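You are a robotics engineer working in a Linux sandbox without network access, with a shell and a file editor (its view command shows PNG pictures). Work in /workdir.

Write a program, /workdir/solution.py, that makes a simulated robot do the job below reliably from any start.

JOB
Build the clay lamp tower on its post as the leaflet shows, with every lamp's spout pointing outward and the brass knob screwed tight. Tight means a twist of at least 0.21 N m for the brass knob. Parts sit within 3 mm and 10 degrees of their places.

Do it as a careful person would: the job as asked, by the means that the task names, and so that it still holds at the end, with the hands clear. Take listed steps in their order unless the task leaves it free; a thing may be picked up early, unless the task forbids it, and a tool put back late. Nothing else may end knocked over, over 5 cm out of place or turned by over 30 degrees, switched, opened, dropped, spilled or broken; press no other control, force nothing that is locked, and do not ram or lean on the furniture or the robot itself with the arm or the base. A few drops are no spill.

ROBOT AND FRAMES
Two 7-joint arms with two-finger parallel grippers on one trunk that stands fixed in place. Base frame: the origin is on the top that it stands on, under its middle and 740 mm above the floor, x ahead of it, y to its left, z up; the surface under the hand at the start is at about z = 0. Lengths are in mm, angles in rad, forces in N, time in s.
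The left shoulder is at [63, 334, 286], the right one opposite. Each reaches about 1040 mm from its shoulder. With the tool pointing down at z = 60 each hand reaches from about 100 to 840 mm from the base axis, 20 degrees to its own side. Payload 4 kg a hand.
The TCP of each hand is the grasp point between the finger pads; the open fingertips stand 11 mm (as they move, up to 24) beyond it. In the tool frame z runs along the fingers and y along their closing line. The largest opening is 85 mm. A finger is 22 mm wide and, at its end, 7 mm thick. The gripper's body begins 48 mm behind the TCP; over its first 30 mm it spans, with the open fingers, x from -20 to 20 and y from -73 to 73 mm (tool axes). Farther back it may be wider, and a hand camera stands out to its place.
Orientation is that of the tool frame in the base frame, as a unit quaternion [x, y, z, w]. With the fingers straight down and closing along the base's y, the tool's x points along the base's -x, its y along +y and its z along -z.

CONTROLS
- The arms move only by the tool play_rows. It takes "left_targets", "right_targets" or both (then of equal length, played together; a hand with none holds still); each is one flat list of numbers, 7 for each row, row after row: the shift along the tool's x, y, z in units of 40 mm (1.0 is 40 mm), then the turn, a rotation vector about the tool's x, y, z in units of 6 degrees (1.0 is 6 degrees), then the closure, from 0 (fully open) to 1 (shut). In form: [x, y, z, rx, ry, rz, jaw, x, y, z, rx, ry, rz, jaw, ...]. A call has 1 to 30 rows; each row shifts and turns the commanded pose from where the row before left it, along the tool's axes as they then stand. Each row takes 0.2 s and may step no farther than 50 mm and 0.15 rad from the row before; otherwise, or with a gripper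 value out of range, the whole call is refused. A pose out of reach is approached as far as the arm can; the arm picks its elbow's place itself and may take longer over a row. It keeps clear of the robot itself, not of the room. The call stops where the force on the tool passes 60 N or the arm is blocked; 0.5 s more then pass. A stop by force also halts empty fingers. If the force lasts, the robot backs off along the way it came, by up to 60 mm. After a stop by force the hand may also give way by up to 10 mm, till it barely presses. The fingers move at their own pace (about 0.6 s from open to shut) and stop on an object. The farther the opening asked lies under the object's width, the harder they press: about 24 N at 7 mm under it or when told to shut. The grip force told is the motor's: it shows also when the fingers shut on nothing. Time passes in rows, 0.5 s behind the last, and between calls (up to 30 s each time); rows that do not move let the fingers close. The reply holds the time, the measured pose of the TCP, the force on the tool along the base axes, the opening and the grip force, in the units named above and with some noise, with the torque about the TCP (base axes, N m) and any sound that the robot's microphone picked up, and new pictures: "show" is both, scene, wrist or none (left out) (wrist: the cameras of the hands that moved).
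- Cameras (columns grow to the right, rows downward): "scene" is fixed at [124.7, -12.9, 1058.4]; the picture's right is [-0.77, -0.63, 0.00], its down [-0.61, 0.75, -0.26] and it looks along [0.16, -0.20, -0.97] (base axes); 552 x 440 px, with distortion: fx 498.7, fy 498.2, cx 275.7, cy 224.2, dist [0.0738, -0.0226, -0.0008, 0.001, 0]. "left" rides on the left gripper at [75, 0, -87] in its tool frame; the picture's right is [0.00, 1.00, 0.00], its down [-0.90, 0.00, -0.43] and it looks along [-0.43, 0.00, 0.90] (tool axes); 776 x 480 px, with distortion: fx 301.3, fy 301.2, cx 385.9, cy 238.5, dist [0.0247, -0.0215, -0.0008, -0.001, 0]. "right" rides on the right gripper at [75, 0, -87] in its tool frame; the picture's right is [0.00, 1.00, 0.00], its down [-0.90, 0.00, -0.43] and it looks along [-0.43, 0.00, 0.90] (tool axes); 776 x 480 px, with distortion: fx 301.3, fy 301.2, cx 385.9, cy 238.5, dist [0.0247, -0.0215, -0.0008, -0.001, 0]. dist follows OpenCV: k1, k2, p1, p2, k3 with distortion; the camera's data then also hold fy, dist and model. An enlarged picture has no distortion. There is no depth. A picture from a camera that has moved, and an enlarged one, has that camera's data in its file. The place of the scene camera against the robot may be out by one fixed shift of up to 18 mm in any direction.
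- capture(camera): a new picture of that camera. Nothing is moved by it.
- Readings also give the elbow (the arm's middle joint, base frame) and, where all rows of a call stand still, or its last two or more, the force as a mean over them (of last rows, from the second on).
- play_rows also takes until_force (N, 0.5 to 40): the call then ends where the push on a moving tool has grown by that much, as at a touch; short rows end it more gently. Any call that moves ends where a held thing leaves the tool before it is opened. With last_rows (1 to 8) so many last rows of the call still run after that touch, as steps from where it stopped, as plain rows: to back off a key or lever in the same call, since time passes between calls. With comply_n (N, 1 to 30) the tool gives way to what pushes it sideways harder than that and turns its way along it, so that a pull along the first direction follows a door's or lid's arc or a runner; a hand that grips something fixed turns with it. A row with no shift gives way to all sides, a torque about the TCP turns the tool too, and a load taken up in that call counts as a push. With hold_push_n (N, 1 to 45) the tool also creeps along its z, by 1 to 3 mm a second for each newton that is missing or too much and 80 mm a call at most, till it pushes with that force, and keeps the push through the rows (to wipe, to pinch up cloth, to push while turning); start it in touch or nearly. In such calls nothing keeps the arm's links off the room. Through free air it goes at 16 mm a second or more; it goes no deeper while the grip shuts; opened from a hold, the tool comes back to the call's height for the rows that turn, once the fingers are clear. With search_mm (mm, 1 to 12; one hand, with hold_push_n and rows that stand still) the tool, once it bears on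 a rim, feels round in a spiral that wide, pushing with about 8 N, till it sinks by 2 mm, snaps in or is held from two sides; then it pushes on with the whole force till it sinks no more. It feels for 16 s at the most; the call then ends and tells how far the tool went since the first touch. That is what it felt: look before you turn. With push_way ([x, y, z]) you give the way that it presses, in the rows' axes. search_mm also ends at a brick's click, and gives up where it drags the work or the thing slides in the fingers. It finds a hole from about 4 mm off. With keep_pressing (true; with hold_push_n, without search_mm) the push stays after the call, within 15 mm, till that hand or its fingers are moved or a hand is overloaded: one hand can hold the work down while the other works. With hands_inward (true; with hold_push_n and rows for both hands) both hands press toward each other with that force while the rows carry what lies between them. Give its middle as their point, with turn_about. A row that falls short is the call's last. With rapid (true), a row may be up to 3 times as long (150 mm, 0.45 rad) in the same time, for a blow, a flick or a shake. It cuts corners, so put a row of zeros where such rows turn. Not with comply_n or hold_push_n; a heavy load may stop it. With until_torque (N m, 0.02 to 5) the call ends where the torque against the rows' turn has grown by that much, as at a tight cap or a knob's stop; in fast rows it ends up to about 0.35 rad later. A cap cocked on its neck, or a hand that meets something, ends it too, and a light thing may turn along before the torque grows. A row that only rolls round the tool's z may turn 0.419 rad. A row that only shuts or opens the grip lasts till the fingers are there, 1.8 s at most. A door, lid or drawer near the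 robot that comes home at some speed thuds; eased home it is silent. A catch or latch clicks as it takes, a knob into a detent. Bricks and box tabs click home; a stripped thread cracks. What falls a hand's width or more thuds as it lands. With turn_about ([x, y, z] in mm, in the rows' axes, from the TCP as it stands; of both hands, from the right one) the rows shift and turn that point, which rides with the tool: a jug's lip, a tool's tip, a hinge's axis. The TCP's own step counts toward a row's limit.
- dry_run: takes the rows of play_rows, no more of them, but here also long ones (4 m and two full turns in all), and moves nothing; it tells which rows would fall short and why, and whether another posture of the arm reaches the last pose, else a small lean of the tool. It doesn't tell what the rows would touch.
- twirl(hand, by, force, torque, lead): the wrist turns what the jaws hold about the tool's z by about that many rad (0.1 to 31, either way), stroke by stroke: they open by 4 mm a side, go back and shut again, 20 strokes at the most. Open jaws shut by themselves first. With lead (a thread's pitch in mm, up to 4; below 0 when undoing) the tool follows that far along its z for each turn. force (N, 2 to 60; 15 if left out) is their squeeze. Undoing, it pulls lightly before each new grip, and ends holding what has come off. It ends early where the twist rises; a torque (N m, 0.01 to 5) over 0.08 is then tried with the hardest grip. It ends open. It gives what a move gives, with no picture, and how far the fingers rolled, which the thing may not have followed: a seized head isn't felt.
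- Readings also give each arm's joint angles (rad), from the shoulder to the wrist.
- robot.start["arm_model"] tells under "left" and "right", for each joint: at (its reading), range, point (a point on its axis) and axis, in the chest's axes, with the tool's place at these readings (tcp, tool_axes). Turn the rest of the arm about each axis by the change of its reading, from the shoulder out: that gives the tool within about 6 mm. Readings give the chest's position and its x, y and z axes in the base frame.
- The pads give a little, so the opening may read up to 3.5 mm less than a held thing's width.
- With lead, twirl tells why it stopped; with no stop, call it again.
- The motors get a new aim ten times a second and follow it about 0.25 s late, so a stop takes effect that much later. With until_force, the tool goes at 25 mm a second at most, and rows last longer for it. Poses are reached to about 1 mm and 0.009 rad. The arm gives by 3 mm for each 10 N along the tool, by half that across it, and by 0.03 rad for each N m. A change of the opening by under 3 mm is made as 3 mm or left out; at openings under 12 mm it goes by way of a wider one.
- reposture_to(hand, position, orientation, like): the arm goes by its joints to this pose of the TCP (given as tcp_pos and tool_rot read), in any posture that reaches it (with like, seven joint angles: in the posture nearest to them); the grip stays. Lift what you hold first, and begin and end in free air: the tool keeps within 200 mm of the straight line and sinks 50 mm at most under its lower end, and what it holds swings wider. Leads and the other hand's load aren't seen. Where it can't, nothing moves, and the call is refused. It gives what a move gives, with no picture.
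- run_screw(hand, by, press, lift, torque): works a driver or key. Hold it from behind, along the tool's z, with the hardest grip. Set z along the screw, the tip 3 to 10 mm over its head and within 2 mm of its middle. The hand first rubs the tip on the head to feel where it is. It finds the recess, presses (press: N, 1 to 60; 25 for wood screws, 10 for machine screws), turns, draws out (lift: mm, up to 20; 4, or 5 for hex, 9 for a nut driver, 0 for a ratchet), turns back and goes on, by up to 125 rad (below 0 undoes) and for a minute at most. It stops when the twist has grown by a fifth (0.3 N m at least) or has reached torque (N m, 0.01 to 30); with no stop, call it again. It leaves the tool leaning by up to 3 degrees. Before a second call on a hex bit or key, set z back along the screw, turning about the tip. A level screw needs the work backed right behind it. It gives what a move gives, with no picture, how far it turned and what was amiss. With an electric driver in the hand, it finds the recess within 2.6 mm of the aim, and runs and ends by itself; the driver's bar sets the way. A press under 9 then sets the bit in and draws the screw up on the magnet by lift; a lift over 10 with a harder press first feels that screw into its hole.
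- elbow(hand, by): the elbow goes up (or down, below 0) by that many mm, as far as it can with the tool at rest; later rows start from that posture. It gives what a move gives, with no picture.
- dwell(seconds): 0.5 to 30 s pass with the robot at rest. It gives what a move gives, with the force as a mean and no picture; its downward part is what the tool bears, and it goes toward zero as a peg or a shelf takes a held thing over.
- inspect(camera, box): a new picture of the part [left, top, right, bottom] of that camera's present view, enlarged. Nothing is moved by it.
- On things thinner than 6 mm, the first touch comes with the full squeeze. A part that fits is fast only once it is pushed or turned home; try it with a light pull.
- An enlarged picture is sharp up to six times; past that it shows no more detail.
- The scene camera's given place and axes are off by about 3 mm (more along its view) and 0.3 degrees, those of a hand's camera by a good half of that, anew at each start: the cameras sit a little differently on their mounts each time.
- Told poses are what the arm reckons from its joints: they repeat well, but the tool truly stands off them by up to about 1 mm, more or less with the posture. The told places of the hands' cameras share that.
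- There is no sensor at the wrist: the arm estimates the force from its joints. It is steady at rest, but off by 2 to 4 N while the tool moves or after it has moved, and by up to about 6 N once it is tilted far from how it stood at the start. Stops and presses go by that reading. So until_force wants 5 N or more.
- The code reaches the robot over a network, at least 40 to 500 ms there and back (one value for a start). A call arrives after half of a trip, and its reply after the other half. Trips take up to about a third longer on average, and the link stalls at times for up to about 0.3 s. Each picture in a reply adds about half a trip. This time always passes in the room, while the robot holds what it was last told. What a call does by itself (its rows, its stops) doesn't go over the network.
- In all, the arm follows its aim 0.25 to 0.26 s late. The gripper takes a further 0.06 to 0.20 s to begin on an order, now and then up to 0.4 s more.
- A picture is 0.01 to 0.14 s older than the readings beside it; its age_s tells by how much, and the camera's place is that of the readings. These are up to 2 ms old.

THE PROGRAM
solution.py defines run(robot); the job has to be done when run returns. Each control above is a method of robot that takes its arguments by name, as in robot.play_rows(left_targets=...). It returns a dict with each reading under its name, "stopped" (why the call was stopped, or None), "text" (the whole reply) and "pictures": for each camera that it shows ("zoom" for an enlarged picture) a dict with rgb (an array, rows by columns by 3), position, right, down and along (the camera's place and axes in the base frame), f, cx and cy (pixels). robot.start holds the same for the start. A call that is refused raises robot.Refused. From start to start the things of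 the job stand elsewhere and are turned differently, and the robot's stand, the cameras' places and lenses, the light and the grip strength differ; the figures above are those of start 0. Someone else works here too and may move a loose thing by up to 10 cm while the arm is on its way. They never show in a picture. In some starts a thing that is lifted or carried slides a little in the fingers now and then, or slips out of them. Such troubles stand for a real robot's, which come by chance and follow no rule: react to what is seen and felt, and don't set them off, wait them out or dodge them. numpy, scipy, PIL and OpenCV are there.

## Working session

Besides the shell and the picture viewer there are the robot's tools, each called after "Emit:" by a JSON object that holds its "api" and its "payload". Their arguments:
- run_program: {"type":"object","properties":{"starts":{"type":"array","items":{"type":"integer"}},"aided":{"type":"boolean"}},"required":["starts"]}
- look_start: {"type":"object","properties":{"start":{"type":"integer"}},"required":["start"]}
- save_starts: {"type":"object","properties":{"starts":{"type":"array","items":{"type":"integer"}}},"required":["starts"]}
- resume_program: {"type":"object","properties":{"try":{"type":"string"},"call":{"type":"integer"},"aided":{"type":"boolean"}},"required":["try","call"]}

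Start 0 reads:
time: 0.0
left_tcp_pos: [537.6, -79.8, 303.2]
left_tool_rot: [0.0, 1.0, 0.0, 0.0]
left_wrist_force: [0.0, 0.0, 0.0]
left_torque: [0.0, 0.0, 0.0]
left_opening: 85.1
left_finger_force: 0.0
left_joint angles: [0.639, 0.878, -0.278, 0.531, 0.216, 1.749, 2.361]
left_elbow: [321.9, 141.9, 555.9]
right_tcp_pos: [492.7, -518.3, 321.7]
right_tool_rot: [0.0, 1.0, -0.001, 0.001]
right_wrist_force: [0.0, 0.0, 0.0]
right_torque: [0.0, 0.0, 0.0]
right_opening: 85.1
right_finger_force: 0.0
right_joint angles: [0.086, 0.454, 0.806, 1.342, -0.325, 1.477, -2.443]
right_elbow: [249.0, -321.1, 661.9]
chest position: [0.0, 0.1, 285.7]
chest axes: [[1.0, 0.0, 0.0], [0.0, 1.0, 0.0], [0.0, 0.0, 1.0]]
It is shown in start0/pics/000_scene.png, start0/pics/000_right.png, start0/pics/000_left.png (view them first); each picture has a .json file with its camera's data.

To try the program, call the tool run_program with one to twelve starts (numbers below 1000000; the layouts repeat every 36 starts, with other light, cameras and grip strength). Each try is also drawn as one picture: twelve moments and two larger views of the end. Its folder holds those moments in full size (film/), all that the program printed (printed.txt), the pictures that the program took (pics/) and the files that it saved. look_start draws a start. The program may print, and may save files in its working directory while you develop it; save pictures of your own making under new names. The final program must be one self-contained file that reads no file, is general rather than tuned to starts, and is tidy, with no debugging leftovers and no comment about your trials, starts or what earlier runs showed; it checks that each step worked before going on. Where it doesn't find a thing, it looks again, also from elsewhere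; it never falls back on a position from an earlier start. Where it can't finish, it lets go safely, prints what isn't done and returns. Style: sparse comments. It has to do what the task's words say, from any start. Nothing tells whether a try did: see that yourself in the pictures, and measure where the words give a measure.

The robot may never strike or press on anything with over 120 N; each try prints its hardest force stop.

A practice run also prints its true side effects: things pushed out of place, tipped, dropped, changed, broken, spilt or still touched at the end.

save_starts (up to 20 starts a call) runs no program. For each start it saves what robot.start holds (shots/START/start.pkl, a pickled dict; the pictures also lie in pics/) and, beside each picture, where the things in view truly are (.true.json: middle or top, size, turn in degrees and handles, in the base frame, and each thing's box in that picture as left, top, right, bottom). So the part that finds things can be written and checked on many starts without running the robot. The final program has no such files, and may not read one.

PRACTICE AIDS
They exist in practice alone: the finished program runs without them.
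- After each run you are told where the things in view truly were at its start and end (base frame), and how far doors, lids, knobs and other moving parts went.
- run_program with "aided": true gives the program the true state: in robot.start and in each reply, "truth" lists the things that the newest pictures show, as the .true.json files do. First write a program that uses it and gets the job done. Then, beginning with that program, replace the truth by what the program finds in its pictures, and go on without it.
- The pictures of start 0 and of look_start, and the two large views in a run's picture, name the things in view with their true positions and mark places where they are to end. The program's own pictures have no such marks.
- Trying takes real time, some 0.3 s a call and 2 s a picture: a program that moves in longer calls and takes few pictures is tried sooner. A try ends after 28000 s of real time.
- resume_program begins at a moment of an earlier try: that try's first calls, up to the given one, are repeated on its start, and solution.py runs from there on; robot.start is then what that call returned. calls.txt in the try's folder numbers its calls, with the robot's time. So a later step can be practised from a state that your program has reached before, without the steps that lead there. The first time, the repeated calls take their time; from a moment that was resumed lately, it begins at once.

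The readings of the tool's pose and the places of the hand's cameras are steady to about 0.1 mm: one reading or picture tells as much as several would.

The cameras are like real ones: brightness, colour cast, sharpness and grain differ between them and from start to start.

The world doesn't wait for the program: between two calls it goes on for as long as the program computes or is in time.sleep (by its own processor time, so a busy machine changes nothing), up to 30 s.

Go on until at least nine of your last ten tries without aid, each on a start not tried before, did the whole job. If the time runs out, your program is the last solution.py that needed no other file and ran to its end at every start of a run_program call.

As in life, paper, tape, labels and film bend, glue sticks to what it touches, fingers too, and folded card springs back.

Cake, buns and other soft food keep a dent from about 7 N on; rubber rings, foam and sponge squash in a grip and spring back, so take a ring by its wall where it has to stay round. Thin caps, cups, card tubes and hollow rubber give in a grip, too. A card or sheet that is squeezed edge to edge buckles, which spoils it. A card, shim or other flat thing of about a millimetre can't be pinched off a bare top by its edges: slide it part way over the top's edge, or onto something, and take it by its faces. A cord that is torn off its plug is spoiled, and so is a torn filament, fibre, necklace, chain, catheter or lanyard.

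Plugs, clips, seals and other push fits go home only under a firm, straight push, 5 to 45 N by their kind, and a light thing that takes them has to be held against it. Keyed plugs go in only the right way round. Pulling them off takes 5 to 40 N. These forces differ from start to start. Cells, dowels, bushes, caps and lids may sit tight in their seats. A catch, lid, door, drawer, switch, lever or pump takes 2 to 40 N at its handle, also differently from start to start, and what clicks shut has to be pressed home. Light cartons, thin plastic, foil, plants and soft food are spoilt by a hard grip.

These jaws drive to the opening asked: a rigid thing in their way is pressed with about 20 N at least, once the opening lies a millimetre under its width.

```bash
cd /workdir; ls -laR . | head -50; cat start0/pics/*.json; nproc; free -g; python3 -c "import cv2, scipy, numpy; print(cv2.__version__, scipy.__version__, numpy.__version__)"
```

```text
.:
total 16
drwxr-xr-x  4 agent agent 4096 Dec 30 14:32 .
drwxr-xr-x 22 root  root  4096 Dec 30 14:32 ..
drwxr-xr-x  2 agent agent 4096 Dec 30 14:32 pics
drwxr-xr-x  3 agent agent 4096 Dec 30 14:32 start0

./pics:
total 8
drwxr-xr-x 2 agent agent 4096 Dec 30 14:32 .
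drwxr-xr-x 4 agent agent 4096 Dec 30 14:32 ..

./start0:
total 12
drwxr-xr-x 3 agent agent 4096 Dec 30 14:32 .
drwxr-xr-x 4 agent agent 4096 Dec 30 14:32 ..
drwxr-xr-x 2 agent agent 4096 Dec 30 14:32 pics

./start0/pics:
total 1480
drwxr-xr-x 2 agent agent   4096 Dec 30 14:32 .
drwxr-xr-x 3 agent agent   4096 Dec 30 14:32 ..
-rw-r--r-- 1 agent agent    268 Jan  1  1970 000_left.json
-rw-r--r-- 1 agent agent 528217 Jan  1  1970 000_left.png
-rw-r--r-- 1 agent agent    270 Jan  1  1970 000_right.json
-rw-r--r-- 1 agent agent 590431 Jan  1  1970 000_right.png
-rw-r--r-- 1 agent agent    274 Jan  1  1970 000_scene.json
-rw-r--r-- 1 agent agent 369996 Jan  1  1970 000_scene.png
{"position": [462.4, -79.9, 391.0], "right": [0.0, 1.0, 0.0017], "down": [0.9027, -0.0007, 0.4304], "along": [0.4304, 0.0015, -0.9027], "f": 301.3, "cx": 385.9, "cy": 238.5, "fy": 301.2, "dist": [0.0247, -0.0215, -0.0008, -0.001, 0], "model": "radial", "age_s": 0.126}{"position": [417.7, -519.0, 409.1], "right": [0.0001, 1.0, 0.0007], "down": [0.902, -0.0003, 0.4319], "along": [0.4319, 0.0005, -0.902], "f": 301.3, "cx": 385.9, "cy": 238.5, "fy": 301.2, "dist": [0.0247, -0.0215, -0.0008, -0.001, 0], "model": "radial", "age_s": 0.106}{"position": [124.7, -12.9, 1058.4], "right": [-0.7729, -0.6346, 0.0], "down": [-0.6136, 0.7473, -0.255], "along": [0.1618, -0.1971, -0.9669], "f": 498.7, "cx": 275.7, "cy": 224.2, "fy": 498.2, "dist": [0.0738, -0.0226, -0.0008, 0.001, 0], "model": "radial", "age_s": 0.125}2
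               total        used        free      shared  buff/cache   available
Mem:               3           0           3           0           0           3
Swap:              0           0           0
4.12.0 1.16.1 2.3.5
```

View /workdir/start0/pics/000_scene.png

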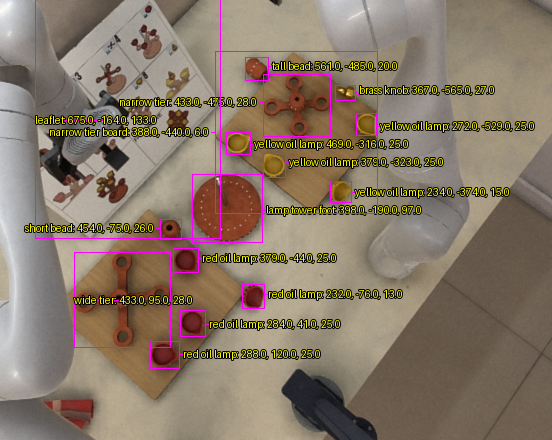

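View /workdir/start0/pics/000_right.png

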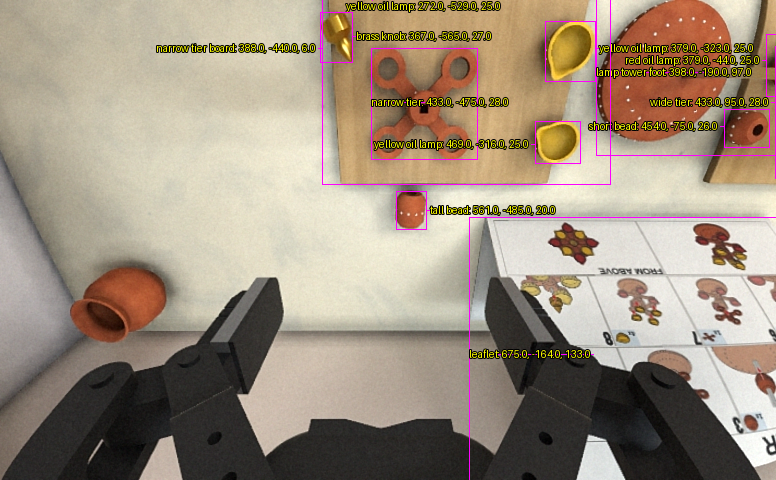

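View /workdir/start0/pics/000_left.png

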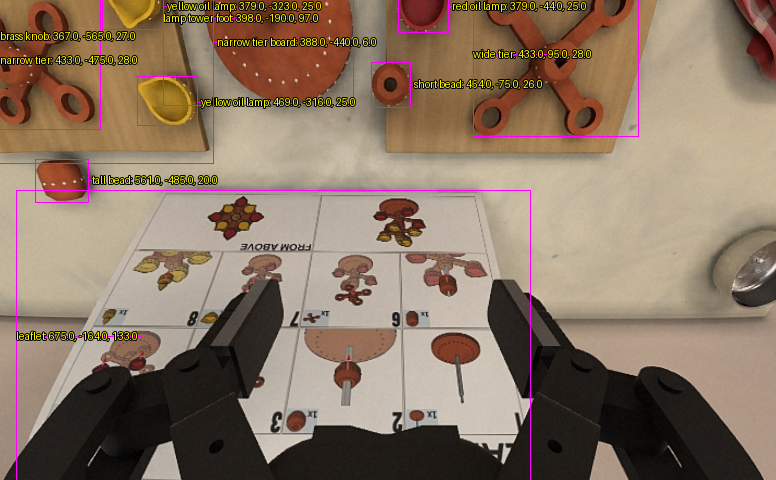

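Emit:
{"api": "save_starts", "payload": {"starts": [0,1,2,3,4,5,6,7,8,9,10,11,12,13,14,15,16,17,18,19]}}

```text
shots/0: start.pkl, pics/000_scene.true.json, pics/000_right.true.json, pics/000_left.true.json
shots/1: start.pkl, pics/000_scene.true.json, pics/000_right.true.json, pics/000_left.true.json
shots/2: start.pkl, pics/000_scene.true.json, pics/000_right.true.json, pics/000_left.true.json
shots/3: start.pkl, pics/000_scene.true.json, pics/000_right.true.json, pics/000_left.true.json
shots/4: start.pkl, pics/000_scene.true.json, pics/000_right.true.json, pics/000_left.true.json
shots/5: start.pkl, pics/000_scene.true.json, pics/000_right.true.json, pics/000_left.true.json
shots/6: start.pkl, pics/000_scene.true.json, pics/000_right.true.json, pics/000_left.true.json
shots/7: start.pkl, pics/000_scene.true.json, pics/000_right.true.json, pics/000_left.true.json
shots/8: start.pkl, pics/000_scene.true.json, pics/000_right.true.json, pics/000_left.true.json
shots/9: start.pkl, pics/000_scene.true.json, pics/000_right.true.json, pics/000_left.true.json
shots/10: start.pkl, pics/000_scene.true.json, pics/000_right.true.json, pics/000_left.true.json
shots/11: start.pkl, pics/000_scene.true.json, pics/000_right.true.json, pics/000_left.true.json
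shots/12: start.pkl, pics/000_scene.true.json, pics/000_right.true.json, pics/000_left.true.json
shots/13: start.pkl, pics/000_scene.true.json, pics/000_right.true.json, pics/000_left.true.json
shots/14: start.pkl, pics/000_scene.true.json, pics/000_right.true.json, pics/000_left.true.json
shots/15: start.pkl, pics/000_scene.true.json, pics/000_right.true.json, pics/000_left.true.json
shots/16: start.pkl, pics/000_scene.true.json, pics/000_right.true.json, pics/000_left.true.json
shots/17: start.pkl, pics/000_scene.true.json, pics/000_right.true.json, pics/000_left.true.json
shots/18: start.pkl, pics/000_scene.true.json, pics/000_right.true.json, pics/000_left.true.json
shots/19: start.pkl, pics/000_scene.true.json, pics/000_right.true.json, pics/000_left.true.json
```

Emit:
{"api": "look_start", "payload": {"start": 1}}

```text
time: 0.0
left_tcp_pos: [426.5, 171.4, 289.5]
left_tool_rot: [0.0, 1.0, 0.0, 0.0]
left_wrist_force: [0.0, 0.0, 0.0]
left_torque: [0.0, 0.0, 0.0]
left_opening: 85.1
left_finger_force: 0.0
left_joint angles: [0.014, 0.281, -0.511, 1.627, 0.141, 1.271, 2.592]
left_elbow: [174.0, 334.8, 691.0]
right_tcp_pos: [436.3, -144.5, 255.0]
right_tool_rot: [0.0, 1.0, 0.0, 0.0]
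right_wrist_force: [0.0, 0.0, 0.0]
right_torque: [0.0, 0.0, 0.0]
right_opening: 85.1
right_finger_force: 0.0
right_joint angles: [-0.016, 0.389, -0.661, 1.639, 0.251, 1.201, 2.442]
right_elbow: [216.1, -339.0, 677.0]
chest position: [0.0, 0.1, 285.9]
chest axes: [[1.0, 0.0, 0.0], [0.0, 1.0, 0.0], [0.0, 0.0, 1.0]]
pictures: runs/002_start1/pics/000_scene.png, runs/002_start1/pics/000_right.png, runs/002_start1/pics/000_left.png
```

Emit:
{"api": "save_starts", "payload": {"starts": [20,21,22,23,24,25,26,27,28,29,30,31,32,33,34,35]}}

```text
shots/20: start.pkl, pics/000_scene.true.json, pics/000_right.true.json, pics/000_left.true.json
shots/21: start.pkl, pics/000_scene.true.json, pics/000_right.true.json, pics/000_left.true.json
shots/22: start.pkl, pics/000_scene.true.json, pics/000_right.true.json, pics/000_left.true.json
shots/23: start.pkl, pics/000_scene.true.json, pics/000_right.true.json, pics/000_left.true.json
shots/24: start.pkl, pics/000_scene.true.json, pics/000_right.true.json, pics/000_left.true.json
shots/25: start.pkl, pics/000_scene.true.json, pics/000_right.true.json, pics/000_left.true.json
shots/26: start.pkl, pics/000_scene.true.json, pics/000_right.true.json, pics/000_left.true.json
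shots/27: start.pkl, pics/000_scene.true.json, pics/000_right.true.json, pics/000_left.true.json
shots/28: start.pkl, pics/000_scene.true.json, pics/000_right.true.json, pics/000_left.true.json
shots/29: start.pkl, pics/000_scene.true.json, pics/000_right.true.json, pics/000_left.true.json
shots/30: start.pkl, pics/000_scene.true.json, pics/000_right.true.json, pics/000_left.true.json
shots/31: start.pkl, pics/000_scene.true.json, pics/000_right.true.json, pics/000_left.true.json
shots/32: start.pkl, pics/000_scene.true.json, pics/000_right.true.json, pics/000_left.true.json
shots/33: start.pkl, pics/000_scene.true.json, pics/000_right.true.json, pics/000_left.true.json
shots/34: start.pkl, pics/000_scene.true.json, pics/000_right.true.json, pics/000_left.true.json
shots/35: start.pkl, pics/000_scene.true.json, pics/000_right.true.json, pics/000_left.true.json
```

```bash
cd /workdir; ls -R shots/0; cat shots/0/pics/000_scene.true.json; echo; python3 -c "
import pickle
d=pickle.load(open('shots/0/start.pkl','rb'))
for k,v in d.items():
    if k=='pictures':
        for c,p in v.items(): print(c,{a:(b.shape if a=='rgb' else b) for a,b in p.items()})
    else: print(k,':',v)
"
```

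```text
shots/0:
pics
start.pkl

shots/0/pics:
000_left.json
000_left.png
000_left.true.json
000_right.json
000_right.png
000_right.true.json
000_scene.json
000_scene.png
000_scene.true.json
{"time_s": 0.0, "things": [{"name": "lamp tower foot", "centre": [398.0, -190.0, 97.0], "size": [150.0, 150.0, 193.0], "yaw": -90.0, "tilt": 0, "foot_top_z": [0.0, 193.0], "box": [192, 174, 262, 242]}, {"name": "short bead", "centre": [454.0, -75.0, 26.0], "size": [40.0, 40.0, 28.0], "yaw": -5.0, "tilt": 0, "foot_top_z": [12.0, 40.0], "box": [160, 219, 181, 239]}, {"name": "wide tier", "centre": [433.0, 95.0, 28.0], "size": [192.0, 192.0, 32.0], "yaw": -45.0, "tilt": 0, "foot_top_z": [12.0, 44.0], "box": [74, 252, 170, 347]}, {"name": "red oil lamp", "centre": [232.0, -76.0, 13.0], "size": [48.0, 56.0, 25.0], "yaw": -97.0, "tilt": 49, "foot_top_z": [-19.0, 46.0], "box": [242, 284, 264, 308]}, {"name": "red oil lamp", "centre": [284.0, 41.0, 25.0], "size": [48.0, 56.0, 25.0], "yaw": -110.0, "tilt": 0, "foot_top_z": [12.0, 37.0], "box": [180, 310, 205, 336]}, {"name": "red oil lamp", "centre": [288.0, 120.0, 25.0], "size": [48.0, 56.0, 25.0], "yaw": -60.0, "tilt": 0, "foot_top_z": [12.0, 37.0], "box": [150, 341, 179, 368]}, {"name": "red oil lamp", "centre": [379.0, -44.0, 25.0], "size": [48.0, 56.0, 25.0], "yaw": -100.0, "tilt": 0, "foot_top_z": [12.0, 37.0], "box": [173, 248, 198, 272]}, {"name": "tall bead", "centre": [561.0, -485.0, 20.0], "size": [40.0, 40.0, 46.0], "yaw": -93.0, "tilt": 90, "foot_top_z": [-5.0, 45.0], "box": [245, 57, 268, 80]}, {"name": "narrow tier", "centre": [433.0, -475.0, 28.0], "size": [121.0, 121.0, 32.0], "yaw": -90.0, "tilt": 0, "foot_top_z": [12.0, 44.0], "box": [263, 74, 330, 136]}, {"name": "yellow oil lamp", "centre": [234.0, -374.0, 15.0], "size":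 [48.0, 56.0, 25.0], "yaw": -50.0, "tilt": 50, "foot_top_z": [-21.0, 50.0], "box": [330, 181, 351, 202]}, {"name": "yellow oil lamp", "centre": [379.0, -323.0, 25.0], "size": [48.0, 56.0, 25.0], "yaw": 70.0, "tilt": 0, "foot_top_z": [12.0, 37.0], "box": [263, 153, 285, 177]}, {"name": "yellow oil lamp", "centre": [469.0, -316.0, 25.0], "size": [48.0, 56.0, 25.0], "yaw": -26.0, "tilt": 0, "foot_top_z": [12.0, 37.0], "box": [226, 132, 250, 154]}, {"name": "yellow oil lamp", "centre": [272.0, -529.0, 25.0], "size": [48.0, 56.0, 25.0], "yaw": -112.0, "tilt": 0, "foot_top_z": [12.0, 37.0], "box": [356, 113, 376, 135]}, {"name": "brass knob", "centre": [367.0, -565.0, 27.0], "size": [30.0, 30.0, 42.0], "yaw": 115.0, "tilt": 90, "foot_top_z": [7.0, 47.0], "box": [335, 85, 355, 100]}, {"name": "leaflet", "centre": [675.0, -164.0, 133.0], "size": [420.0, 193.0, 265.0], "yaw": -90.0, "tilt": 0, "foot_top_z": [0.0, 265.0], "box": [35, -3, 220, 238]}, {"name": "narrow tier board", "centre": [388.0, -440.0, 6.0], "size": [280.0, 280.0, 12.0], "yaw": -90.0, "tilt": 0, "foot_top_z": [0.0, 12.0], "box": [215, 51, 377, 213]}]}
stopped : None
text : time: 0.0
left_tcp_pos: [537.6, -79.8, 303.2]
left_tool_rot: [0.0, 1.0, 0.0, 0.0]
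left_wrist_force: [0.0, 0.0, 0.0]
left_torque: [0.0, 0.0, 0.0]
left_opening: 85.1
left_finger_force: 0.0
left_joint angles: [0.639, 0.878, -0.278, 0.531, 0.216, 1.749, 2.361]
left_elbow: [321.9, 141.9, 555.9]
right_tcp_pos: [492.7, -518.3, 321.7]
right_tool_rot: [0.0, 1.0, -0.001, 0.001]
right_wrist_force: [0.0, 0.0, 0.0]
right_torque: [0.0, 0.0, 0.0]
right_opening: 85.1
right_finger_force: 0.0
right_joint angles: [0.086, 0.454, 0.806, 1.342, -0.325, 1.477, -2.443]
right_elbow: [249.0, -321.1, 661.9]
chest position: [0.0, 0.1, 285.7]
chest axes: [[1.0, 0.0, 0.0], [0.0, 1.0, 0.0], [0.0, 0.0, 1.0]]
time : 0.0
left_tcp_pos : [537.6, -79.8, 303.2]
left_tool_rot : [0.0, 1.0, 0.0, 0.0]
left_wrist_force : [0.0, 0.0, 0.0]
left_torque : [0.0, 0.0, 0.0]
left_opening : 85.1
left_finger_force : 0.0
left_joint angles : [0.639, 0.878, -0.278, 0.531, 0.216, 1.749, 2.361]
left_elbow : [321.9, 141.9, 555.9]
right_tcp_pos : [492.7, -518.3, 321.7]
right_tool_rot : [0.0, 1.0, -0.001, 0.001]
right_wrist_force : [0.0, 0.0, 0.0]
right_torque : [0.0, 0.0, 0.0]
right_opening : 85.1
right_finger_force : 0.0
right_joint angles : [0.086, 0.454, 0.806, 1.342, -0.325, 1.477, -2.443]
right_elbow : [249.0, -321.1, 661.9]
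chest position : [0.0, 0.1, 285.7]
chest axes : [[1.0, 0.0, 0.0], [0.0, 1.0, 0.0], [0.0, 0.0, 1.0]]
scene {'position': array([ 124.7,  -12.9, 1058.4]), 'right': array([-0.7729, -0.6346,  0.    ]), 'down': array([-0.6136,  0.7473, -0.255 ]), 'along': array([ 0.1618, -0.1971, -0.9669]), 'f': 498.7, 'cx': 275.7, 'cy': 224.2, 'fy': 498.2, 'dist': array([ 0.0738, -0.0226, -0.0008,  0.001 ,  0.    ]), 'model': 'radial', 'age_s': 0.125, 'rgb': (440, 552, 3)}
right {'position': array([ 417.7, -519. ,  409.1]), 'right': array([1.e-04, 1.e+00, 7.e-04]), 'down': array([ 9.020e-01, -3.000e-04,  4.319e-01]), 'along': array([ 4.319e-01,  5.000e-04, -9.020e-01]), 'f': 301.3, 'cx': 385.9, 'cy': 238.5, 'fy': 301.2, 'dist': array([ 0.0247, -0.0215, -0.0008, -0.001 ,  0.    ]), 'model': 'radial', 'age_s': 0.106, 'rgb': (480, 776, 3)}
left {'position': array([462.4, -79.9, 391. ]), 'right': array([0.    , 1.    , 0.0017]), 'down': array([ 9.027e-01, -7.000e-04,  4.304e-01]), 'along': array([ 0.4304,  0.0015, -0.9027]), 'f': 301.3, 'cx': 385.9, 'cy': 238.5, 'fy': 301.2, 'dist': array([ 0.0247, -0.0215, -0.0008, -0.001 ,  0.    ]), 'model': 'radial', 'age_s': 0.126, 'rgb': (480, 776, 3)}
arm_model : {'left': {'at': [0.63862, 0.87755, -0.27803, 0.5311, 0.2159, 1.74795, 2.36143], 'range': [[-3.05433, 3.05433], [-2.19911, 2.19911], [-3.05433, 3.05433], [0.03491, 2.53073], [-3.05433, 3.05433], [-2.04204, 2.04204], [-3.05433, 3.05433]], 'point': [[60.0, 330.0, -128.3], [63.2, 334.3, 0.0], [196.9, 243.0, 134.5], [322.3, 142.3, 270.2], [463.6, -6.3, 308.3], [537.6, -79.8, 327.0], [537.4, -80.0, 159.6]], 'axis': [[0.0, 0.0, -1.0], [0.5961, 0.8029, 0.0], [0.6176, -0.4585, 0.639], [0.714, 0.6675, -0.2112], [0.6995, -0.6925, 0.1763], [0.7036, 0.7106, -0.0004], [-0.0002, -0.0003, -1.0]], 'slides': [False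, False, False, False, False, False, False], 'tcp': [537.4, -80.0, 17.5], 'tool_axes': [[-1.0, 0.0003, 0.0002], [0.0003, 1.0, -0.0003], [-0.0002, -0.0003, -1.0]]}, 'right': {'at': [0.085, 0.45413, 0.80687, 1.34181, -0.32411, 1.47707, -2.44276], 'range': [[-3.05433, 3.05433], [-2.19911, 2.19911], [-3.05433, 3.05433], [0.03491, 2.53073], [-3.05433, 3.05433], [-2.04204, 2.04204], [-3.05433, 3.05433]], 'point': [[60.0, -330.0, -128.3], [60.5, -335.4, 0.0], [153.0, -333.9, 189.1], [248.7, -321.3, 376.1], [411.3, -450.1, 355.0], [492.1, -517.9, 345.3], [492.5, -517.9, 177.9]], 'axis': [[0.0, 0.0, 1.0], [-0.0849, 0.9964, 0.0], [-0.4371, -0.0373, -0.8986], [0.5879, 0.7443, -0.3168], [-0.7621, 0.6409, 0.0916], [0.6436, 0.7653, 0.0004], [-0.0019, 0.001, 1.0]], 'slides': [False, False, False, False, False, False, False], 'tcp': [492.8, -518.1, 35.8], 'tool_axes': [[-1.0, 0.0004, -0.0019], [0.0004, 1.0, -0.001], [0.0019, -0.001, -1.0]]}}
```

View /workdir/runs/002_start1/pics/000_scene.png

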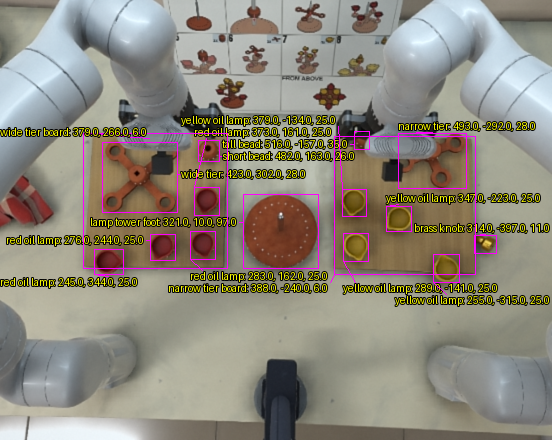

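```bash
cd /workdir; cat > tab.py <<'E'
import json,glob,pickle
for s in range(36):
    T={}
    for c in ['scene','left','right']:
        for t in json.load(open(f'shots/{s}/pics/000_{c}.true.json'))['things']:
            T[(t['name'],tuple(t['centre']))]=t
    d=pickle.load(open(f'shots/{s}/start.pkl','rb'))
    print('==',s,'cam',d['pictures']['scene']['position'],round(d['pictures']['scene']['f']),d['pictures']['scene']['rgb'].shape,d['pictures']['left']['rgb'].shape,round(d['pictures']['left']['f']),'L',d['left_tcp_pos'],'R',d['right_tcp_pos'],d['chest position'])
    print('  '+'; '.join(f"{k[0].replace(' oil lamp','').replace('lamp tower ','')} {int(t['centre'][0])},{int(t['centre'][1])},{int(t['centre'][2])} y{int(t['yaw'])}"+(f" T{t['tilt']}" if t['tilt'] else '') for k,t in sorted(T.items())))
E
python3 tab.py
```

```text
== 0 cam [ 124.7  -12.9 1058.4] 499 (440, 552, 3) (480, 776, 3) 301 L [537.6, -79.8, 303.2] R [492.7, -518.3, 321.7] [0.0, 0.1, 285.7]
  brass knob 367,-565,27 y115 T90; foot 398,-190,97 y-90; leaflet 675,-164,133 y-90; narrow tier 433,-475,28 y-90; narrow tier board 388,-440,6 y-90; red 232,-76,13 y-97 T49; red 284,41,25 y-110; red 288,120,25 y-60; red 379,-44,25 y-100; short bead 454,-75,26 y-5; tall bead 561,-485,20 y-93 T90; wide tier 433,95,28 y-45; yellow 234,-374,15 y-50 T50; yellow 272,-529,25 y-112; yellow 379,-323,25 y70; yellow 469,-316,25 y-26
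== 1 cam [ 141.4    3.6 1092.2] 534 (440, 552, 3) (480, 776, 3) 301 L [426.5, 171.4, 289.5] R [436.3, -144.5, 255.0] [0.0, 0.1, 285.9]
  brass knob 314,-397,11 y-56 T115; foot 321,10,97 y-159; narrow tier 493,-292,28 y-22; narrow tier board 388,-240,6 y-90; red 245,344,25 y1; red 276,244,25 y-109; red 283,162,25 y-74; red 373,161,25 y-99; short bead 482,163,26 y-89; tall bead 516,-157,35 y158; wide tier 423,302,28 y-44; wide tier board 379,266,6 y-89; yellow 255,-315,25 y107; yellow 289,-141,25 y-75; yellow 347,-223,25 y-140; yellow 379,-134,25 y-100
== 2 cam [  65.3  -70.1 1074.2] 559 (440, 552, 3) (480, 776, 3) 301 L [452.5, -78.9, 351.2] R [446.0, -606.2, 304.2] [-0.0, -0.2, 285.6]
  brass knob 345,-607,33 y90; foot 430,-234,97 y-89; narrow tier 460,-522,28 y-111; narrow tier board 390,-492,6 y-90; red 293,-13,25 y-109; red 299,-96,25 y-74; red 318,122,25 y100; red 389,-97,25 y-99; short bead 498,-96,26 y-89; tall bead 490,-387,35 y-90; wide tier 480,101,28 y175; wide tier board 396,7,6 y-89; yellow 255,-354,25 y-158; yellow 286,-471,25 y-110; yellow 289,-556,25 y-60; yellow 416,-390,25 y-44
== 3 cam [ 164.7   -3.2 1038.5] 458 (440, 552, 3) (480, 776, 3) 301 L [541.4, -46.6, 330.0] R [411.0, -429.5, 336.5] [0.0, -0.0, 285.7]
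  brass knob 343,-555,33 y90; foot 386,-172,97 y-91; leaflet 682,-252,133 y-90; narrow tier 433,-475,28 y-90; narrow tier board 388,-440,6 y-90; red 278,46,25 y-111; red 282,-37,25 y-76; red 282,124,25 y-61; red 372,-41,25 y-101; short bead 480,-43,26 y-91; tall bead 508,-357,35 y-87; wide tier 427,98,28 y-46; yellow 269,-405,25 y-69; yellow 288,-504,25 y-60; yellow 290,-310,25 y11; yellow 377,-313,25 y124
== 4 cam [ 108.3   -9.1 1049.3] 488 (440, 552, 3) (480, 776, 3) 301 L [542.5, -17.4, 336.5] R [453.9, -457.5, 255.4] [-0.1, 0.2, 285.6]
  brass knob 268,-622,11 y-39 T115; foot 422,-197,97 y-94; leaflet 669,-258,133 y-94; narrow tier 449,-524,28 y-14; narrow tier board 374,-444,6 y-94; red 236,158,19 y100 T50; red 285,41,25 y-109; red 291,-42,25 y-74; red 381,-43,25 y-99; short bead 490,-42,26 y-89; tall bead 460,-381,35 y-15; wide tier 432,97,28 y-44; yellow 269,-501,25 y-64; yellow 272,-415,25 y-114; yellow 278,-321,25 y160; yellow 372,-338,25 y-104
== 5 cam [-137.5   96.1 1038.5] 554 (440, 552, 3) (480, 776, 3) 301 L [397.2, 454.7, 327.2] R [376.0, 14.8, 281.9] [0.0, -0.1, 285.8]
  brass knob 140,-198,15 y-92 T90; foot 324,197,97 y-177; leaflet 558,210,133 y-90; narrow tier 406,-117,28 y-89; narrow tier board 288,-40,6 y-90; red 147,569,25 y-121; red 184,441,25 y-110; red 189,359,25 y-75; red 279,356,25 y-100; short bead 388,355,26 y-90; tall bead 199,-19,35 y99; wide tier 333,495,28 y-45; yellow 180,-111,25 y166; yellow 211,62,25 y0; yellow 284,-101,25 y142; yellow 396,-9,25 y-106
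== 6 cam [  76.5   36.2 1076.3] 406 (440, 552, 3) (480, 776, 3) 301 L [540.7, -51.8, 301.2] R [445.0, -606.6, 252.7] [-0.0, 0.1, 285.8]
  brass knob 273,-523,27 y-44 T90; foot 366,-140,97 y-97; leaflet 613,-129,133 y-91; narrow tier 441,-476,28 y106; narrow tier board 343,-388,6 y-91; red 214,100,25 y-109; red 216,179,25 y-59; red 221,18,25 y-74; red 311,16,25 y-99; short bead 420,17,26 y-89; tall bead 409,-306,35 y-47; wide tier 362,156,28 y-44; yellow 185,-453,13 y-84 T46; yellow 228,-366,25 y41; yellow 321,-443,25 y100; yellow 333,-319,25 y-116
== 7 cam [  62.9   94.5 1053.7] 468 (440, 552, 3) (480, 776, 3) 301 L [459.7, -1.3, 359.2] R [426.8, -459.9, 344.4] [0.0, -0.2, 285.7]
  brass knob 325,-552,27 y-48 T90; foot 441,-185,97 y10; narrow tier 465,-497,28 y165; narrow tier board 389,-458,6 y-95; red 238,3,19 y86 T49; red 247,183,25 y-24; red 251,-74,25 y19; red 379,-44,25 y-100; short bead 488,-45,26 y-90; tall bead 485,-361,35 y-153; wide tier 433,95,28 y-45; wide tier board 388,60,6 y-90; yellow 263,-426,25 y172; yellow 264,-340,25 y154; yellow 336,-444,25 y-46; yellow 389,-352,25 y-105
== 8 cam [ -44.9   78.4 1091.6] 525 (440, 552, 3) (480, 776, 3) 301 L [400.8, 225.1, 339.8] R [444.3, -119.0, 251.7] [-0.0, 0.0, 285.9]
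  brass knob 171,-403,15 y-143 T90; foot 215,15,97 y-83; leaflet 560,-16,133 y-95; narrow tier 400,-322,28 y-84; narrow tier board 288,-240,6 y-90; red 136,325,17 y-161 T53; red 151,163,25 y169; red 184,241,25 y-110; red 279,156,25 y-100; short bead 360,89,20 y-176 T90; tall bead 369,-119,35 y138; wide tier 402,354,28 y-170; yellow 150,-210,25 y145; yellow 154,-120,25 y-140; yellow 188,-304,25 y-60; yellow 279,-134,25 y-100
== 9 cam [  75.1  -59.6 1085.8] 516 (440, 552, 3) (480, 776, 3) 301 L [459.4, -19.6, 358.4] R [375.2, -502.7, 339.2] [0.1, 0.0, 285.7]
  brass knob 343,-555,33 y90; foot 444,-197,97 y-95; narrow tier 433,-475,28 y-90; narrow tier board 388,-440,6 y-90; red 282,-30,25 y-111; red 282,64,25 y-113; red 289,142,25 y-63; red 382,-41,25 y-116; short bead 493,-18,26 y172; tall bead 567,-506,20 y-93 T90; wide tier 479,160,28 y8; wide tier board 387,77,6 y-93; yellow 248,-521,25 y-126; yellow 284,-419,25 y-110; yellow 298,-315,25 y158; yellow 414,-339,25 y-162
== 10 cam [ 101.4  -29.  1083.4] 515 (440, 552, 3) (480, 776, 3) 301 L [543.5, -7.0, 305.0] R [388.9, -491.9, 314.1] [-0.2, -0.1, 286.0]
  brass knob 417,-609,21 y-63; foot 387,-175,97 y-91; leaflet 674,-245,133 y-93; narrow tier 441,-472,28 y-90; narrow tier board 396,-437,6 y-90; red 274,120,25 y-55; red 277,42,25 y-105; red 290,-40,25 y-70; red 379,-35,25 y-95; short bead 507,-58,26 y81; tall bead 488,-366,35 y153; wide tier 462,175,28 y-88; yellow 292,-416,25 y-110; yellow 296,-501,25 y-60; yellow 297,-338,25 y-75; yellow 399,-310,25 y-77
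== 11 cam [ -7.5 296.8 914.2] 465 (440, 552, 3) (480, 776, 3) 301 L [537.8, -78.0, 292.9] R [394.4, -487.4, 299.7] [0.0, 0.0, 285.9]
  brass knob 429,-576,27 y-83 T90; foot 401,-190,97 y-96; leaflet 666,-237,133 y-88; narrow tier 398,-443,28 y99; narrow tier board 379,-442,6 y-92; red 249,127,25 y-56; red 251,48,25 y-106; red 261,-34,25 y-71; red 351,-32,25 y-96; short bead 459,-26,26 y-86; tall bead 503,-327,35 y-163; wide tier 396,111,28 y-41; yellow 253,-315,25 y7; yellow 276,-503,25 y-62; yellow 276,-418,25 y-112; yellow 408,-319,25 y104
== 12 cam [  -1.3  -23.5 1009.8] 548 (440, 552, 3) (480, 776, 3) 301 L [373.3, -40.5, 337.1] R [390.8, -491.1, 332.0] [-0.0, 0.0, 286.0]
  brass knob 236,-624,11 y13 T115; foot 394,-190,97 y-93; narrow tier 424,-488,28 y159; narrow tier board 365,-444,6 y-94; red 273,30,25 y-110; red 277,109,25 y-60; red 278,-52,25 y-75; red 368,-56,25 y-100; short bead 477,-57,26 y-90; tall bead 474,-376,35 y-32; wide tier 422,83,28 y-45; wide tier board 377,49,6 y-90; yellow 261,-501,25 y-64; yellow 263,-416,25 y-114; yellow 274,-338,25 y-79; yellow 394,-319,25 y-102
== 13 cam [  12.3  -26.8 1005.7] 533 (440, 552, 3) (480, 776, 3) 301 L [538.2, -74.7, 311.9] R [394.1, -608.8, 261.4] [0.2, 0.1, 285.7]
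  brass knob 321,-625,27 y-73 T90; foot 464,-237,97 y86; leaflet 663,-191,133 y-89; narrow tier 481,-507,28 y-3; narrow tier board 388,-490,6 y-90; red 239,156,16 y-72 T47; red 285,-14,25 y-107; red 294,-96,25 y-72; red 384,-94,25 y-97; short bead 492,-90,26 y-87; tall bead 524,-371,35 y-177; wide tier 430,47,28 y-42; yellow 261,-389,25 y114; yellow 317,-464,25 y2; yellow 326,-533,25 y98; yellow 360,-369,25 y5
== 14 cam [ 100.4  -92.6 1068.5] 506 (440, 552, 3) (480, 776, 3) 301 L [541.7, -43.8, 328.8] R [440.6, -512.5, 310.6] [0.0, 0.1, 285.9]
  brass knob 444,-637,27 y-159 T90; foot 442,-237,97 y-86; leaflet 661,-344,133 y-91; narrow tier 412,-530,28 y172; narrow tier board 386,-492,6 y-93; red 256,117,25 y174; red 284,-9,25 y-110; red 289,-91,25 y-75; red 379,-94,25 y-100; short bead 488,-95,26 y-90; tall bead 499,-428,35 y-132; wide tier 433,45,28 y-45; yellow 281,-550,25 y-63; yellow 283,-464,25 y-113; yellow 293,-387,25 y-78; yellow 417,-390,25 y24
== 15 cam [ -41.9 -132.9 1052.7] 424 (440, 552, 3) (480, 776, 3) 301 L [468.2, 466.0, 290.0] R [376.0, -1.7, 336.2] [0.2, -0.1, 285.8]
  brass knob 154,-274,27 y-96 T90; foot 247,112,97 y-175; leaflet 576,149,133 y-92; narrow tier 385,-207,28 y-164; red 184,341,25 y-110; red 188,420,25 y-60; red 189,259,25 y-75; red 279,256,25 y-100; short bead 419,160,14 y-31 T180; tall bead 362,-7,35 y-85; wide tier 333,395,28 y-45; wide tier board 288,360,6 y-90; yellow 153,-202,25 y-36; yellow 170,-32,25 y-32; yellow 184,-118,25 y-110; yellow 282,-53,25 y82
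== 16 cam [  24.3    1.8 1078.1] 535 (440, 552, 3) (480, 776, 3) 301 L [372.3, -56.2, 227.4] R [460.2, -487.2, 346.7] [0.1, -0.2, 285.5]
  brass knob 271,-573,27 y-14 T90; foot 375,-182,97 y-92; leaflet 651,-175,133 y-88; narrow tier 456,-530,28 y-170; red 230,94,13 y-100 T49; red 235,-53,18 y82 T46; red 247,200,25 y168; red 341,-57,25 y-111; short bead 486,-45,26 y-90; tall bead 406,-313,35 y-122; wide tier 400,114,28 y-99; wide tier board 386,59,6 y-90; yellow 274,-412,25 y-112; yellow 275,-498,25 y-62; yellow 282,-335,25 y-77; yellow 442,-403,25 y-23
== 17 cam [  76.7   -5.9 1089. ] 529 (440, 552, 3) (480, 776, 3) 301 L [542.8, -29.3, 284.1] R [416.4, -483.6, 348.2] [-0.2, -0.1, 285.8]
  brass knob 333,-558,33 y88; foot 425,-193,97 y-91; leaflet 670,-187,133 y-91; narrow tier 461,-530,28 y-65; red 243,133,25 y179; red 282,37,25 y-105; red 293,-45,25 y-70; red 383,-41,25 y-95; short bead 453,-68,26 y-93; tall bead 505,-371,35 y-109; wide tier 425,102,28 y-40; wide tier board 383,63,6 y-85; yellow 280,-504,25 y-62; yellow 280,-419,25 y-112; yellow 288,-342,25 y-77; yellow 426,-372,25 y46
== 18 cam [  88.9 -227.9 1054.2] 586 (440, 552, 3) (480, 776, 3) 301 L [452.1, -84.2, 291.3] R [428.5, -599.3, 314.8] [0.1, -0.1, 285.8]
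  brass knob 373,-569,27 y162 T90; foot 398,-190,97 y-90; leaflet 677,-231,133 y-89; narrow tier 430,-472,28 y-93; red 279,-33,25 y79; red 280,160,25 y44; red 286,65,25 y-114; red 361,-54,25 y97; short bead 483,-36,26 y-94; tall bead 507,-356,35 y-179; wide tier 451,143,28 y-90; wide tier board 390,76,6 y-94; yellow 249,-515,25 y-8; yellow 252,-418,25 y-126; yellow 280,-314,25 y170; yellow 400,-338,25 y-152
== 19 cam [   8.7   30.6 1045.3] 533 (440, 552, 3) (480, 776, 3) 301 L [543.4, 8.4, 321.8] R [454.7, -599.6, 268.2] [0.1, 0.1, 285.7]
  brass knob 475,-583,27 y-17 T90; foot 421,-177,97 y94; narrow tier 393,-476,28 y10; narrow tier board 391,-444,6 y-90; red 251,169,25 y166; red 289,-41,25 y-75; red 321,31,25 y79; red 379,-44,25 y-100; short bead 472,-14,26 y-60; tall bead 465,-314,35 y-2; wide tier 499,152,28 y-79; wide tier board 388,60,6 y-90; yellow 240,-436,18 y45 T51; yellow 269,-527,25 y-73; yellow 272,-340,25 y162; yellow 405,-355,25 y-4
== 20 cam [ 110.4 -139.9 1083.5] 513 (440, 552, 3) (480, 776, 3) 301 L [542.3, -34.9, 331.7] R [416.5, -626.2, 281.1] [-0.2, 0.1, 285.6]
  brass knob 435,-599,11 y-70 T114; foot 398,-190,97 y-90; leaflet 671,-145,133 y-87; narrow tier 433,-475,28 y-90; narrow tier board 388,-440,6 y-90; red 225,115,13 y-85 T45; red 251,-71,25 y-167; red 284,41,25 y-110; red 379,-44,25 y-100; short bead 488,-45,26 y-90; tall bead 500,-305,35 y-34; wide tier 433,95,28 y-45; yellow 238,-515,19 y66 T51; yellow 271,-439,25 y-93; yellow 310,-313,25 y91; yellow 403,-342,25 y142
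== 21 cam [ 130.6   91.  1023.1] 387 (440, 552, 3) (480, 776, 3) 301 L [537.0, -82.5, 295.3] R [467.0, -588.1, 305.4] [0.0, 0.2, 286.0]
  brass knob 261,-618,11 y-146 T115; foot 390,-181,97 y-95; leaflet 666,-223,133 y-92; narrow tier 405,-496,28 y38; narrow tier board 353,-439,6 y-95; red 249,161,25 y173; red 281,47,25 y-110; red 286,-35,25 y-75; red 376,-38,25 y-100; short bead 485,-38,26 y-90; tall bead 462,-343,35 y-95; wide tier 430,102,28 y-45; yellow 252,-408,25 y-115; yellow 264,-331,25 y-80; yellow 273,-504,25 y95; yellow 354,-333,25 y-105
== 22 cam [-120.3  775.  1245.1] 586 (440, 552, 3) (480, 776, 3) 301 L [447.2, 440.2, 258.3] R [376.5, 1.5, 267.6] [-0.0, -0.1, 285.8]
  brass knob 388,-265,27 y113 T90; foot 398,110,97 y-90; narrow tier 500,-199,28 y-168; narrow tier board 388,-140,6 y-90; red 235,473,16 y-172 T49; red 284,341,25 y-110; red 300,252,25 y-169; red 415,265,25 y-140; short bead 518,205,19 y-129 T32; tall bead 374,-196,35 y-26; wide tier 441,462,28 y-90; wide tier board 388,360,6 y-90; yellow 255,-14,25 y49; yellow 284,-119,25 y-110; yellow 379,-34,25 y-100; yellow 470,-29,25 y-57
== 23 cam [  61.7   44.7 1047.5] 401 (440, 552, 3) (480, 776, 3) 301 L [453.1, -78.7, 357.9] R [445.3, -568.3, 292.1] [-0.0, 0.0, 285.8]
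  brass knob 357,-610,11 y45 T115; foot 378,-180,97 y-93; leaflet 611,-290,133 y-90; narrow tier 383,-475,28 y-90; narrow tier board 338,-440,6 y-90; red 188,35,20 y91 T49; red 238,120,25 y-60; red 239,-41,25 y-75; red 329,-44,25 y-100; short bead 438,-45,26 y-90; tall bead 466,-371,35 y-106; wide tier 383,95,28 y-45; yellow 183,-491,14 y-94 T50; yellow 230,-317,25 y178; yellow 234,-419,25 y-110; yellow 329,-334,25 y-100
== 24 cam [ -70.5   90.1 1029. ] 535 (440, 552, 3) (480, 776, 3) 301 L [441.4, 609.1, 258.0] R [371.8, 57.5, 253.3] [-0.0, 0.0, 285.8]
  brass knob 170,-181,27 y-61 T90; foot 232,210,97 y162; leaflet 573,213,133 y-87; narrow tier 303,-59,28 y-4; narrow tier board 284,-48,6 y-91; red 181,448,25 y-111; red 185,365,25 y-76; red 275,361,25 y-101; short bead 393,258,14 y56 T180; tall bead 416,34,35 y-85; wide tier 330,500,28 y-46; wide tier board 285,465,6 y-91; yellow 181,-26,25 y-111; yellow 183,-111,25 y-61; yellow 246,59,25 y37; yellow 455,-53,12 y98 T45
== 25 cam [  85.8  -47.6 1095. ] 490 (440, 552, 3) (480, 776, 3) 301 L [543.2, -17.9, 337.9] R [439.0, -524.2, 293.9] [-0.1, 0.1, 285.8]
  foot 380,-251,97 y-94; leaflet 630,-243,133 y-89; narrow tier 419,-579,28 y12; narrow tier board 338,-490,6 y-90; red 186,-18,20 y92 T50; red 192,139,25 y168; red 240,-94,25 y-73; red 330,-93,25 y-98; short bead 439,-89,26 y-88; tall bead 468,-409,35 y-42; wide tier 378,48,28 y-43; wide tier board 335,11,6 y-88; yellow 214,-353,25 y167; yellow 234,-469,25 y-110; yellow 238,-554,25 y-60; yellow 358,-387,25 y-46
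== 26 cam [ 111.9  -31.1 1108.5] 538 (440, 552, 3) (480, 776, 3) 301 L [459.9, -9.8, 358.5] R [425.9, -480.1, 277.6] [-0.0, -0.0, 285.8]
  brass knob 331,-541,33 y86; foot 398,-175,97 y-90; narrow tier 493,-519,28 y14; narrow tier board 385,-430,6 y-94; red 281,49,25 y-109; red 282,128,25 y-59; red 287,-33,25 y-74; red 377,-34,25 y-99; short bead 486,-33,26 y-89; tall bead 463,-358,35 y-134; wide tier 428,106,28 y-44; wide tier board 384,70,6 y-89; yellow 280,-486,25 y-64; yellow 283,-401,25 y-114; yellow 293,-324,25 y-79; yellow 378,-355,25 y57
== 27 cam [-327.5 -856.1  434.4] 492 (440, 552, 3) (480, 776, 3) 301 L [539.3, -65.7, 290.2] R [420.0, -609.4, 319.0] [-0.2, 0.1, 285.8]
  brass knob 415,-607,11 y-109 T115; foot 408,-184,97 y-99; leaflet 666,-100,133 y-92; narrow tier 511,-500,28 y-137; narrow tier board 388,-440,6 y-90; red 281,128,25 y-58; red 288,-33,25 y-73; red 378,-33,25 y-98; short bead 487,-30,26 y-88; tall bead 507,-312,35 y-166; wide tier 427,108,28 y-43; wide tier board 383,71,6 y-88; yellow 251,-327,25 y-143; yellow 284,-419,25 y-110; yellow 288,-504,25 y-60; yellow 376,-520,25 y83
== 28 cam [-136.7 -259.6  884.7] 359 (440, 552, 3) (480, 776, 3) 301 L [423.8, 566.6, 352.7] R [371.9, 55.5, 256.3] [0.0, -0.1, 285.9]
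  brass knob 129,-222,11 y159 T115; foot 266,212,97 y-101; leaflet 575,233,133 y-91; narrow tier 388,-92,28 y-81; narrow tier board 288,-40,6 y-90; red 184,441,25 y-110; red 189,359,25 y-75; red 279,356,25 y-100; short bead 388,355,26 y-90; tall bead 421,71,35 y-109; wide tier 333,495,28 y-45; wide tier board 288,460,6 y-90; yellow 157,-18,25 y170; yellow 188,-104,25 y-60; yellow 189,59,25 y-75; yellow 278,36,25 y-131
== 29 cam [  40.6   16.7 1060.5] 554 (440, 552, 3) (480, 776, 3) 301 L [459.7, -4.2, 358.4] R [436.2, -473.5, 336.2] [0.0, -0.0, 285.8]
  brass knob 480,-562,23 y60 T115; foot 419,-190,97 y-89; narrow tier 433,-475,28 y-90; narrow tier board 388,-440,6 y-90; red 258,125,25 y-7; red 293,25,25 y-109; red 300,-57,25 y-74; red 389,-59,25 y-99; short bead 504,-16,26 y63; tall bead 523,-371,35 y-87; wide tier 455,149,28 y-175; wide tier board 396,46,6 y-89; yellow 288,-504,25 y-60; yellow 289,-341,25 y-75; yellow 312,-421,25 y86; yellow 451,-320,25 y140
== 30 cam [  43.9   79.9 1023.8] 531 (440, 552, 3) (480, 776, 3) 301 L [542.7, 14.5, 352.0] R [403.2, -365.6, 333.2] [-0.1, 0.2, 285.8]
  brass knob 258,-593,15 y66 T90; foot 366,-136,97 y-97; leaflet 685,-158,133 y-90; narrow tier 452,-469,28 y10; narrow tier board 388,-390,6 y-90; red 284,91,25 y-110; red 288,170,25 y-60; red 289,9,25 y-75; red 379,6,25 y-100; short bead 488,5,26 y-90; tall bead 501,-312,35 y155; wide tier 433,145,28 y-45; yellow 284,-369,25 y-110; yellow 288,-454,25 y-60; yellow 333,-275,25 y151; yellow 414,-287,25 y-173
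== 31 cam [ 123.3 -191.9 1068.3] 486 (440, 552, 3) (480, 776, 3) 301 L [504.0, 422.6, 282.2] R [536.8, -85.5, 287.8] [-0.1, -0.0, 285.8]
  brass knob 363,-254,27 y176 T90; foot 363,114,97 y-88; narrow tier 488,-218,28 y-55; narrow tier board 372,-133,6 y-93; red 235,425,14 y173 T12; red 237,343,19 y84 T49; red 289,259,25 y-75; red 379,256,25 y-100; short bead 488,255,26 y-90; tall bead 503,-76,35 y101; wide tier 433,395,28 y-45; wide tier board 388,360,6 y-90; yellow 269,-107,25 y-113; yellow 278,-30,25 y-78; yellow 356,-160,25 y118; yellow 372,-44,25 y163
== 32 cam [  27.2   34.5 1030.8] 496 (440, 552, 3) (480, 776, 3) 301 L [539.2, -65.7, 329.9] R [380.4, -387.8, 340.3] [0.2, 0.0, 285.8]
  brass knob 252,-568,27 y127 T90; foot 414,-189,97 y-89; leaflet 667,-181,133 y-92; narrow tier 453,-476,28 y14; narrow tier board 378,-446,6 y-93; red 248,211,19 y-52 T53; red 284,41,25 y-110; red 289,-41,25 y-75; red 379,-44,25 y-100; short bead 488,-45,26 y-90; tall bead 482,-360,35 y48; wide tier 433,95,28 y-45; yellow 233,-315,18 y-175 T55; yellow 274,-504,25 y-63; yellow 275,-419,25 y-113; yellow 395,-330,25 y-110
== 33 cam [  50.4   19.8 1077.6] 467 (440, 552, 3) (480, 776, 3) 301 L [459.7, -18.9, 360.1] R [470.9, -579.9, 286.2] [0.0, -0.0, 285.8]
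  brass knob 300,-605,21 y-78; foot 395,-202,97 y-176; leaflet 652,-113,133 y-91; narrow tier 467,-526,28 y106; narrow tier board 388,-440,6 y-90; red 265,-36,25 y-76; red 266,125,25 y-61; red 269,218,15 y-138 T51; red 355,-41,25 y-101; short bead 464,-44,26 y-91; tall bead 512,-412,35 y-13; wide tier 427,114,28 y178; yellow 232,-489,13 y-86 T48; yellow 284,-419,25 y-110; yellow 289,-341,25 y-75; yellow 419,-363,25 y70
== 34 cam [ -72.   -73.4 1391.7] 586 (440, 552, 3) (480, 776, 3) 301 L [539.8, -59.0, 314.8] R [476.9, -514.5, 266.0] [0.1, -0.1, 285.7]
  brass knob 292,-665,15 y141 T90; foot 385,-247,97 y-171; leaflet 619,-183,133 y-92; narrow tier 408,-510,28 y-163; narrow tier board 338,-490,6 y-90; red 184,-111,14 y-17 T11; red 198,106,25 y-109; red 234,-9,25 y-110; red 329,-94,25 y-100; short bead 438,-95,26 y-90; tall bead 438,-385,35 y-90; wide tier 383,45,28 y-45; yellow 199,-560,25 y-163; yellow 239,-391,25 y-75; yellow 271,-494,25 y173; yellow 329,-384,25 y-100
== 35 cam [ -11.9   36.  1085.5] 568 (440, 552, 3) (480, 776, 3) 301 L [429.8, 164.3, 333.6] R [429.3, -164.9, 335.9] [-0.1, 0.0, 285.7]
  brass knob 343,-355,33 y90; foot 405,12,97 y-90; narrow tier 473,-307,28 y-160; narrow tier board 388,-240,6 y-90; red 241,415,13 y-164 T11; red 288,320,25 y-60; red 289,159,25 y-75; red 379,156,25 y-100; short bead 552,97,20 y48 T127; tall bead 493,-106,35 y102; wide tier 433,295,28 y-45; wide tier board 388,260,6 y-90; yellow 236,-315,16 y-51 T57; yellow 250,-100,25 y-140; yellow 340,-271,25 y65; yellow 346,-132,25 y-177
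```

```bash
cd /workdir; mkdir -p my; python3 -c "
import pickle,cv2,numpy as np
for g in range(3):
    ims=[]
    for s in range(g*12,g*12+12):
        d=pickle.load(open(f'shots/{s}/start.pkl','rb'))
        im=cv2.resize(d['pictures']['scene']['rgb'][:,:,::-1],(500,400))
        im=im.copy();cv2.putText(im,str(s),(5,25),0,0.9,(0,255,0),2)
        ims.append(im)
    cv2.imwrite(f'my/m{g}.png',np.vstack([np.hstack(ims[i*4:i*4+4]) for i in range(3)]))
"
```

```text
(no output)
```

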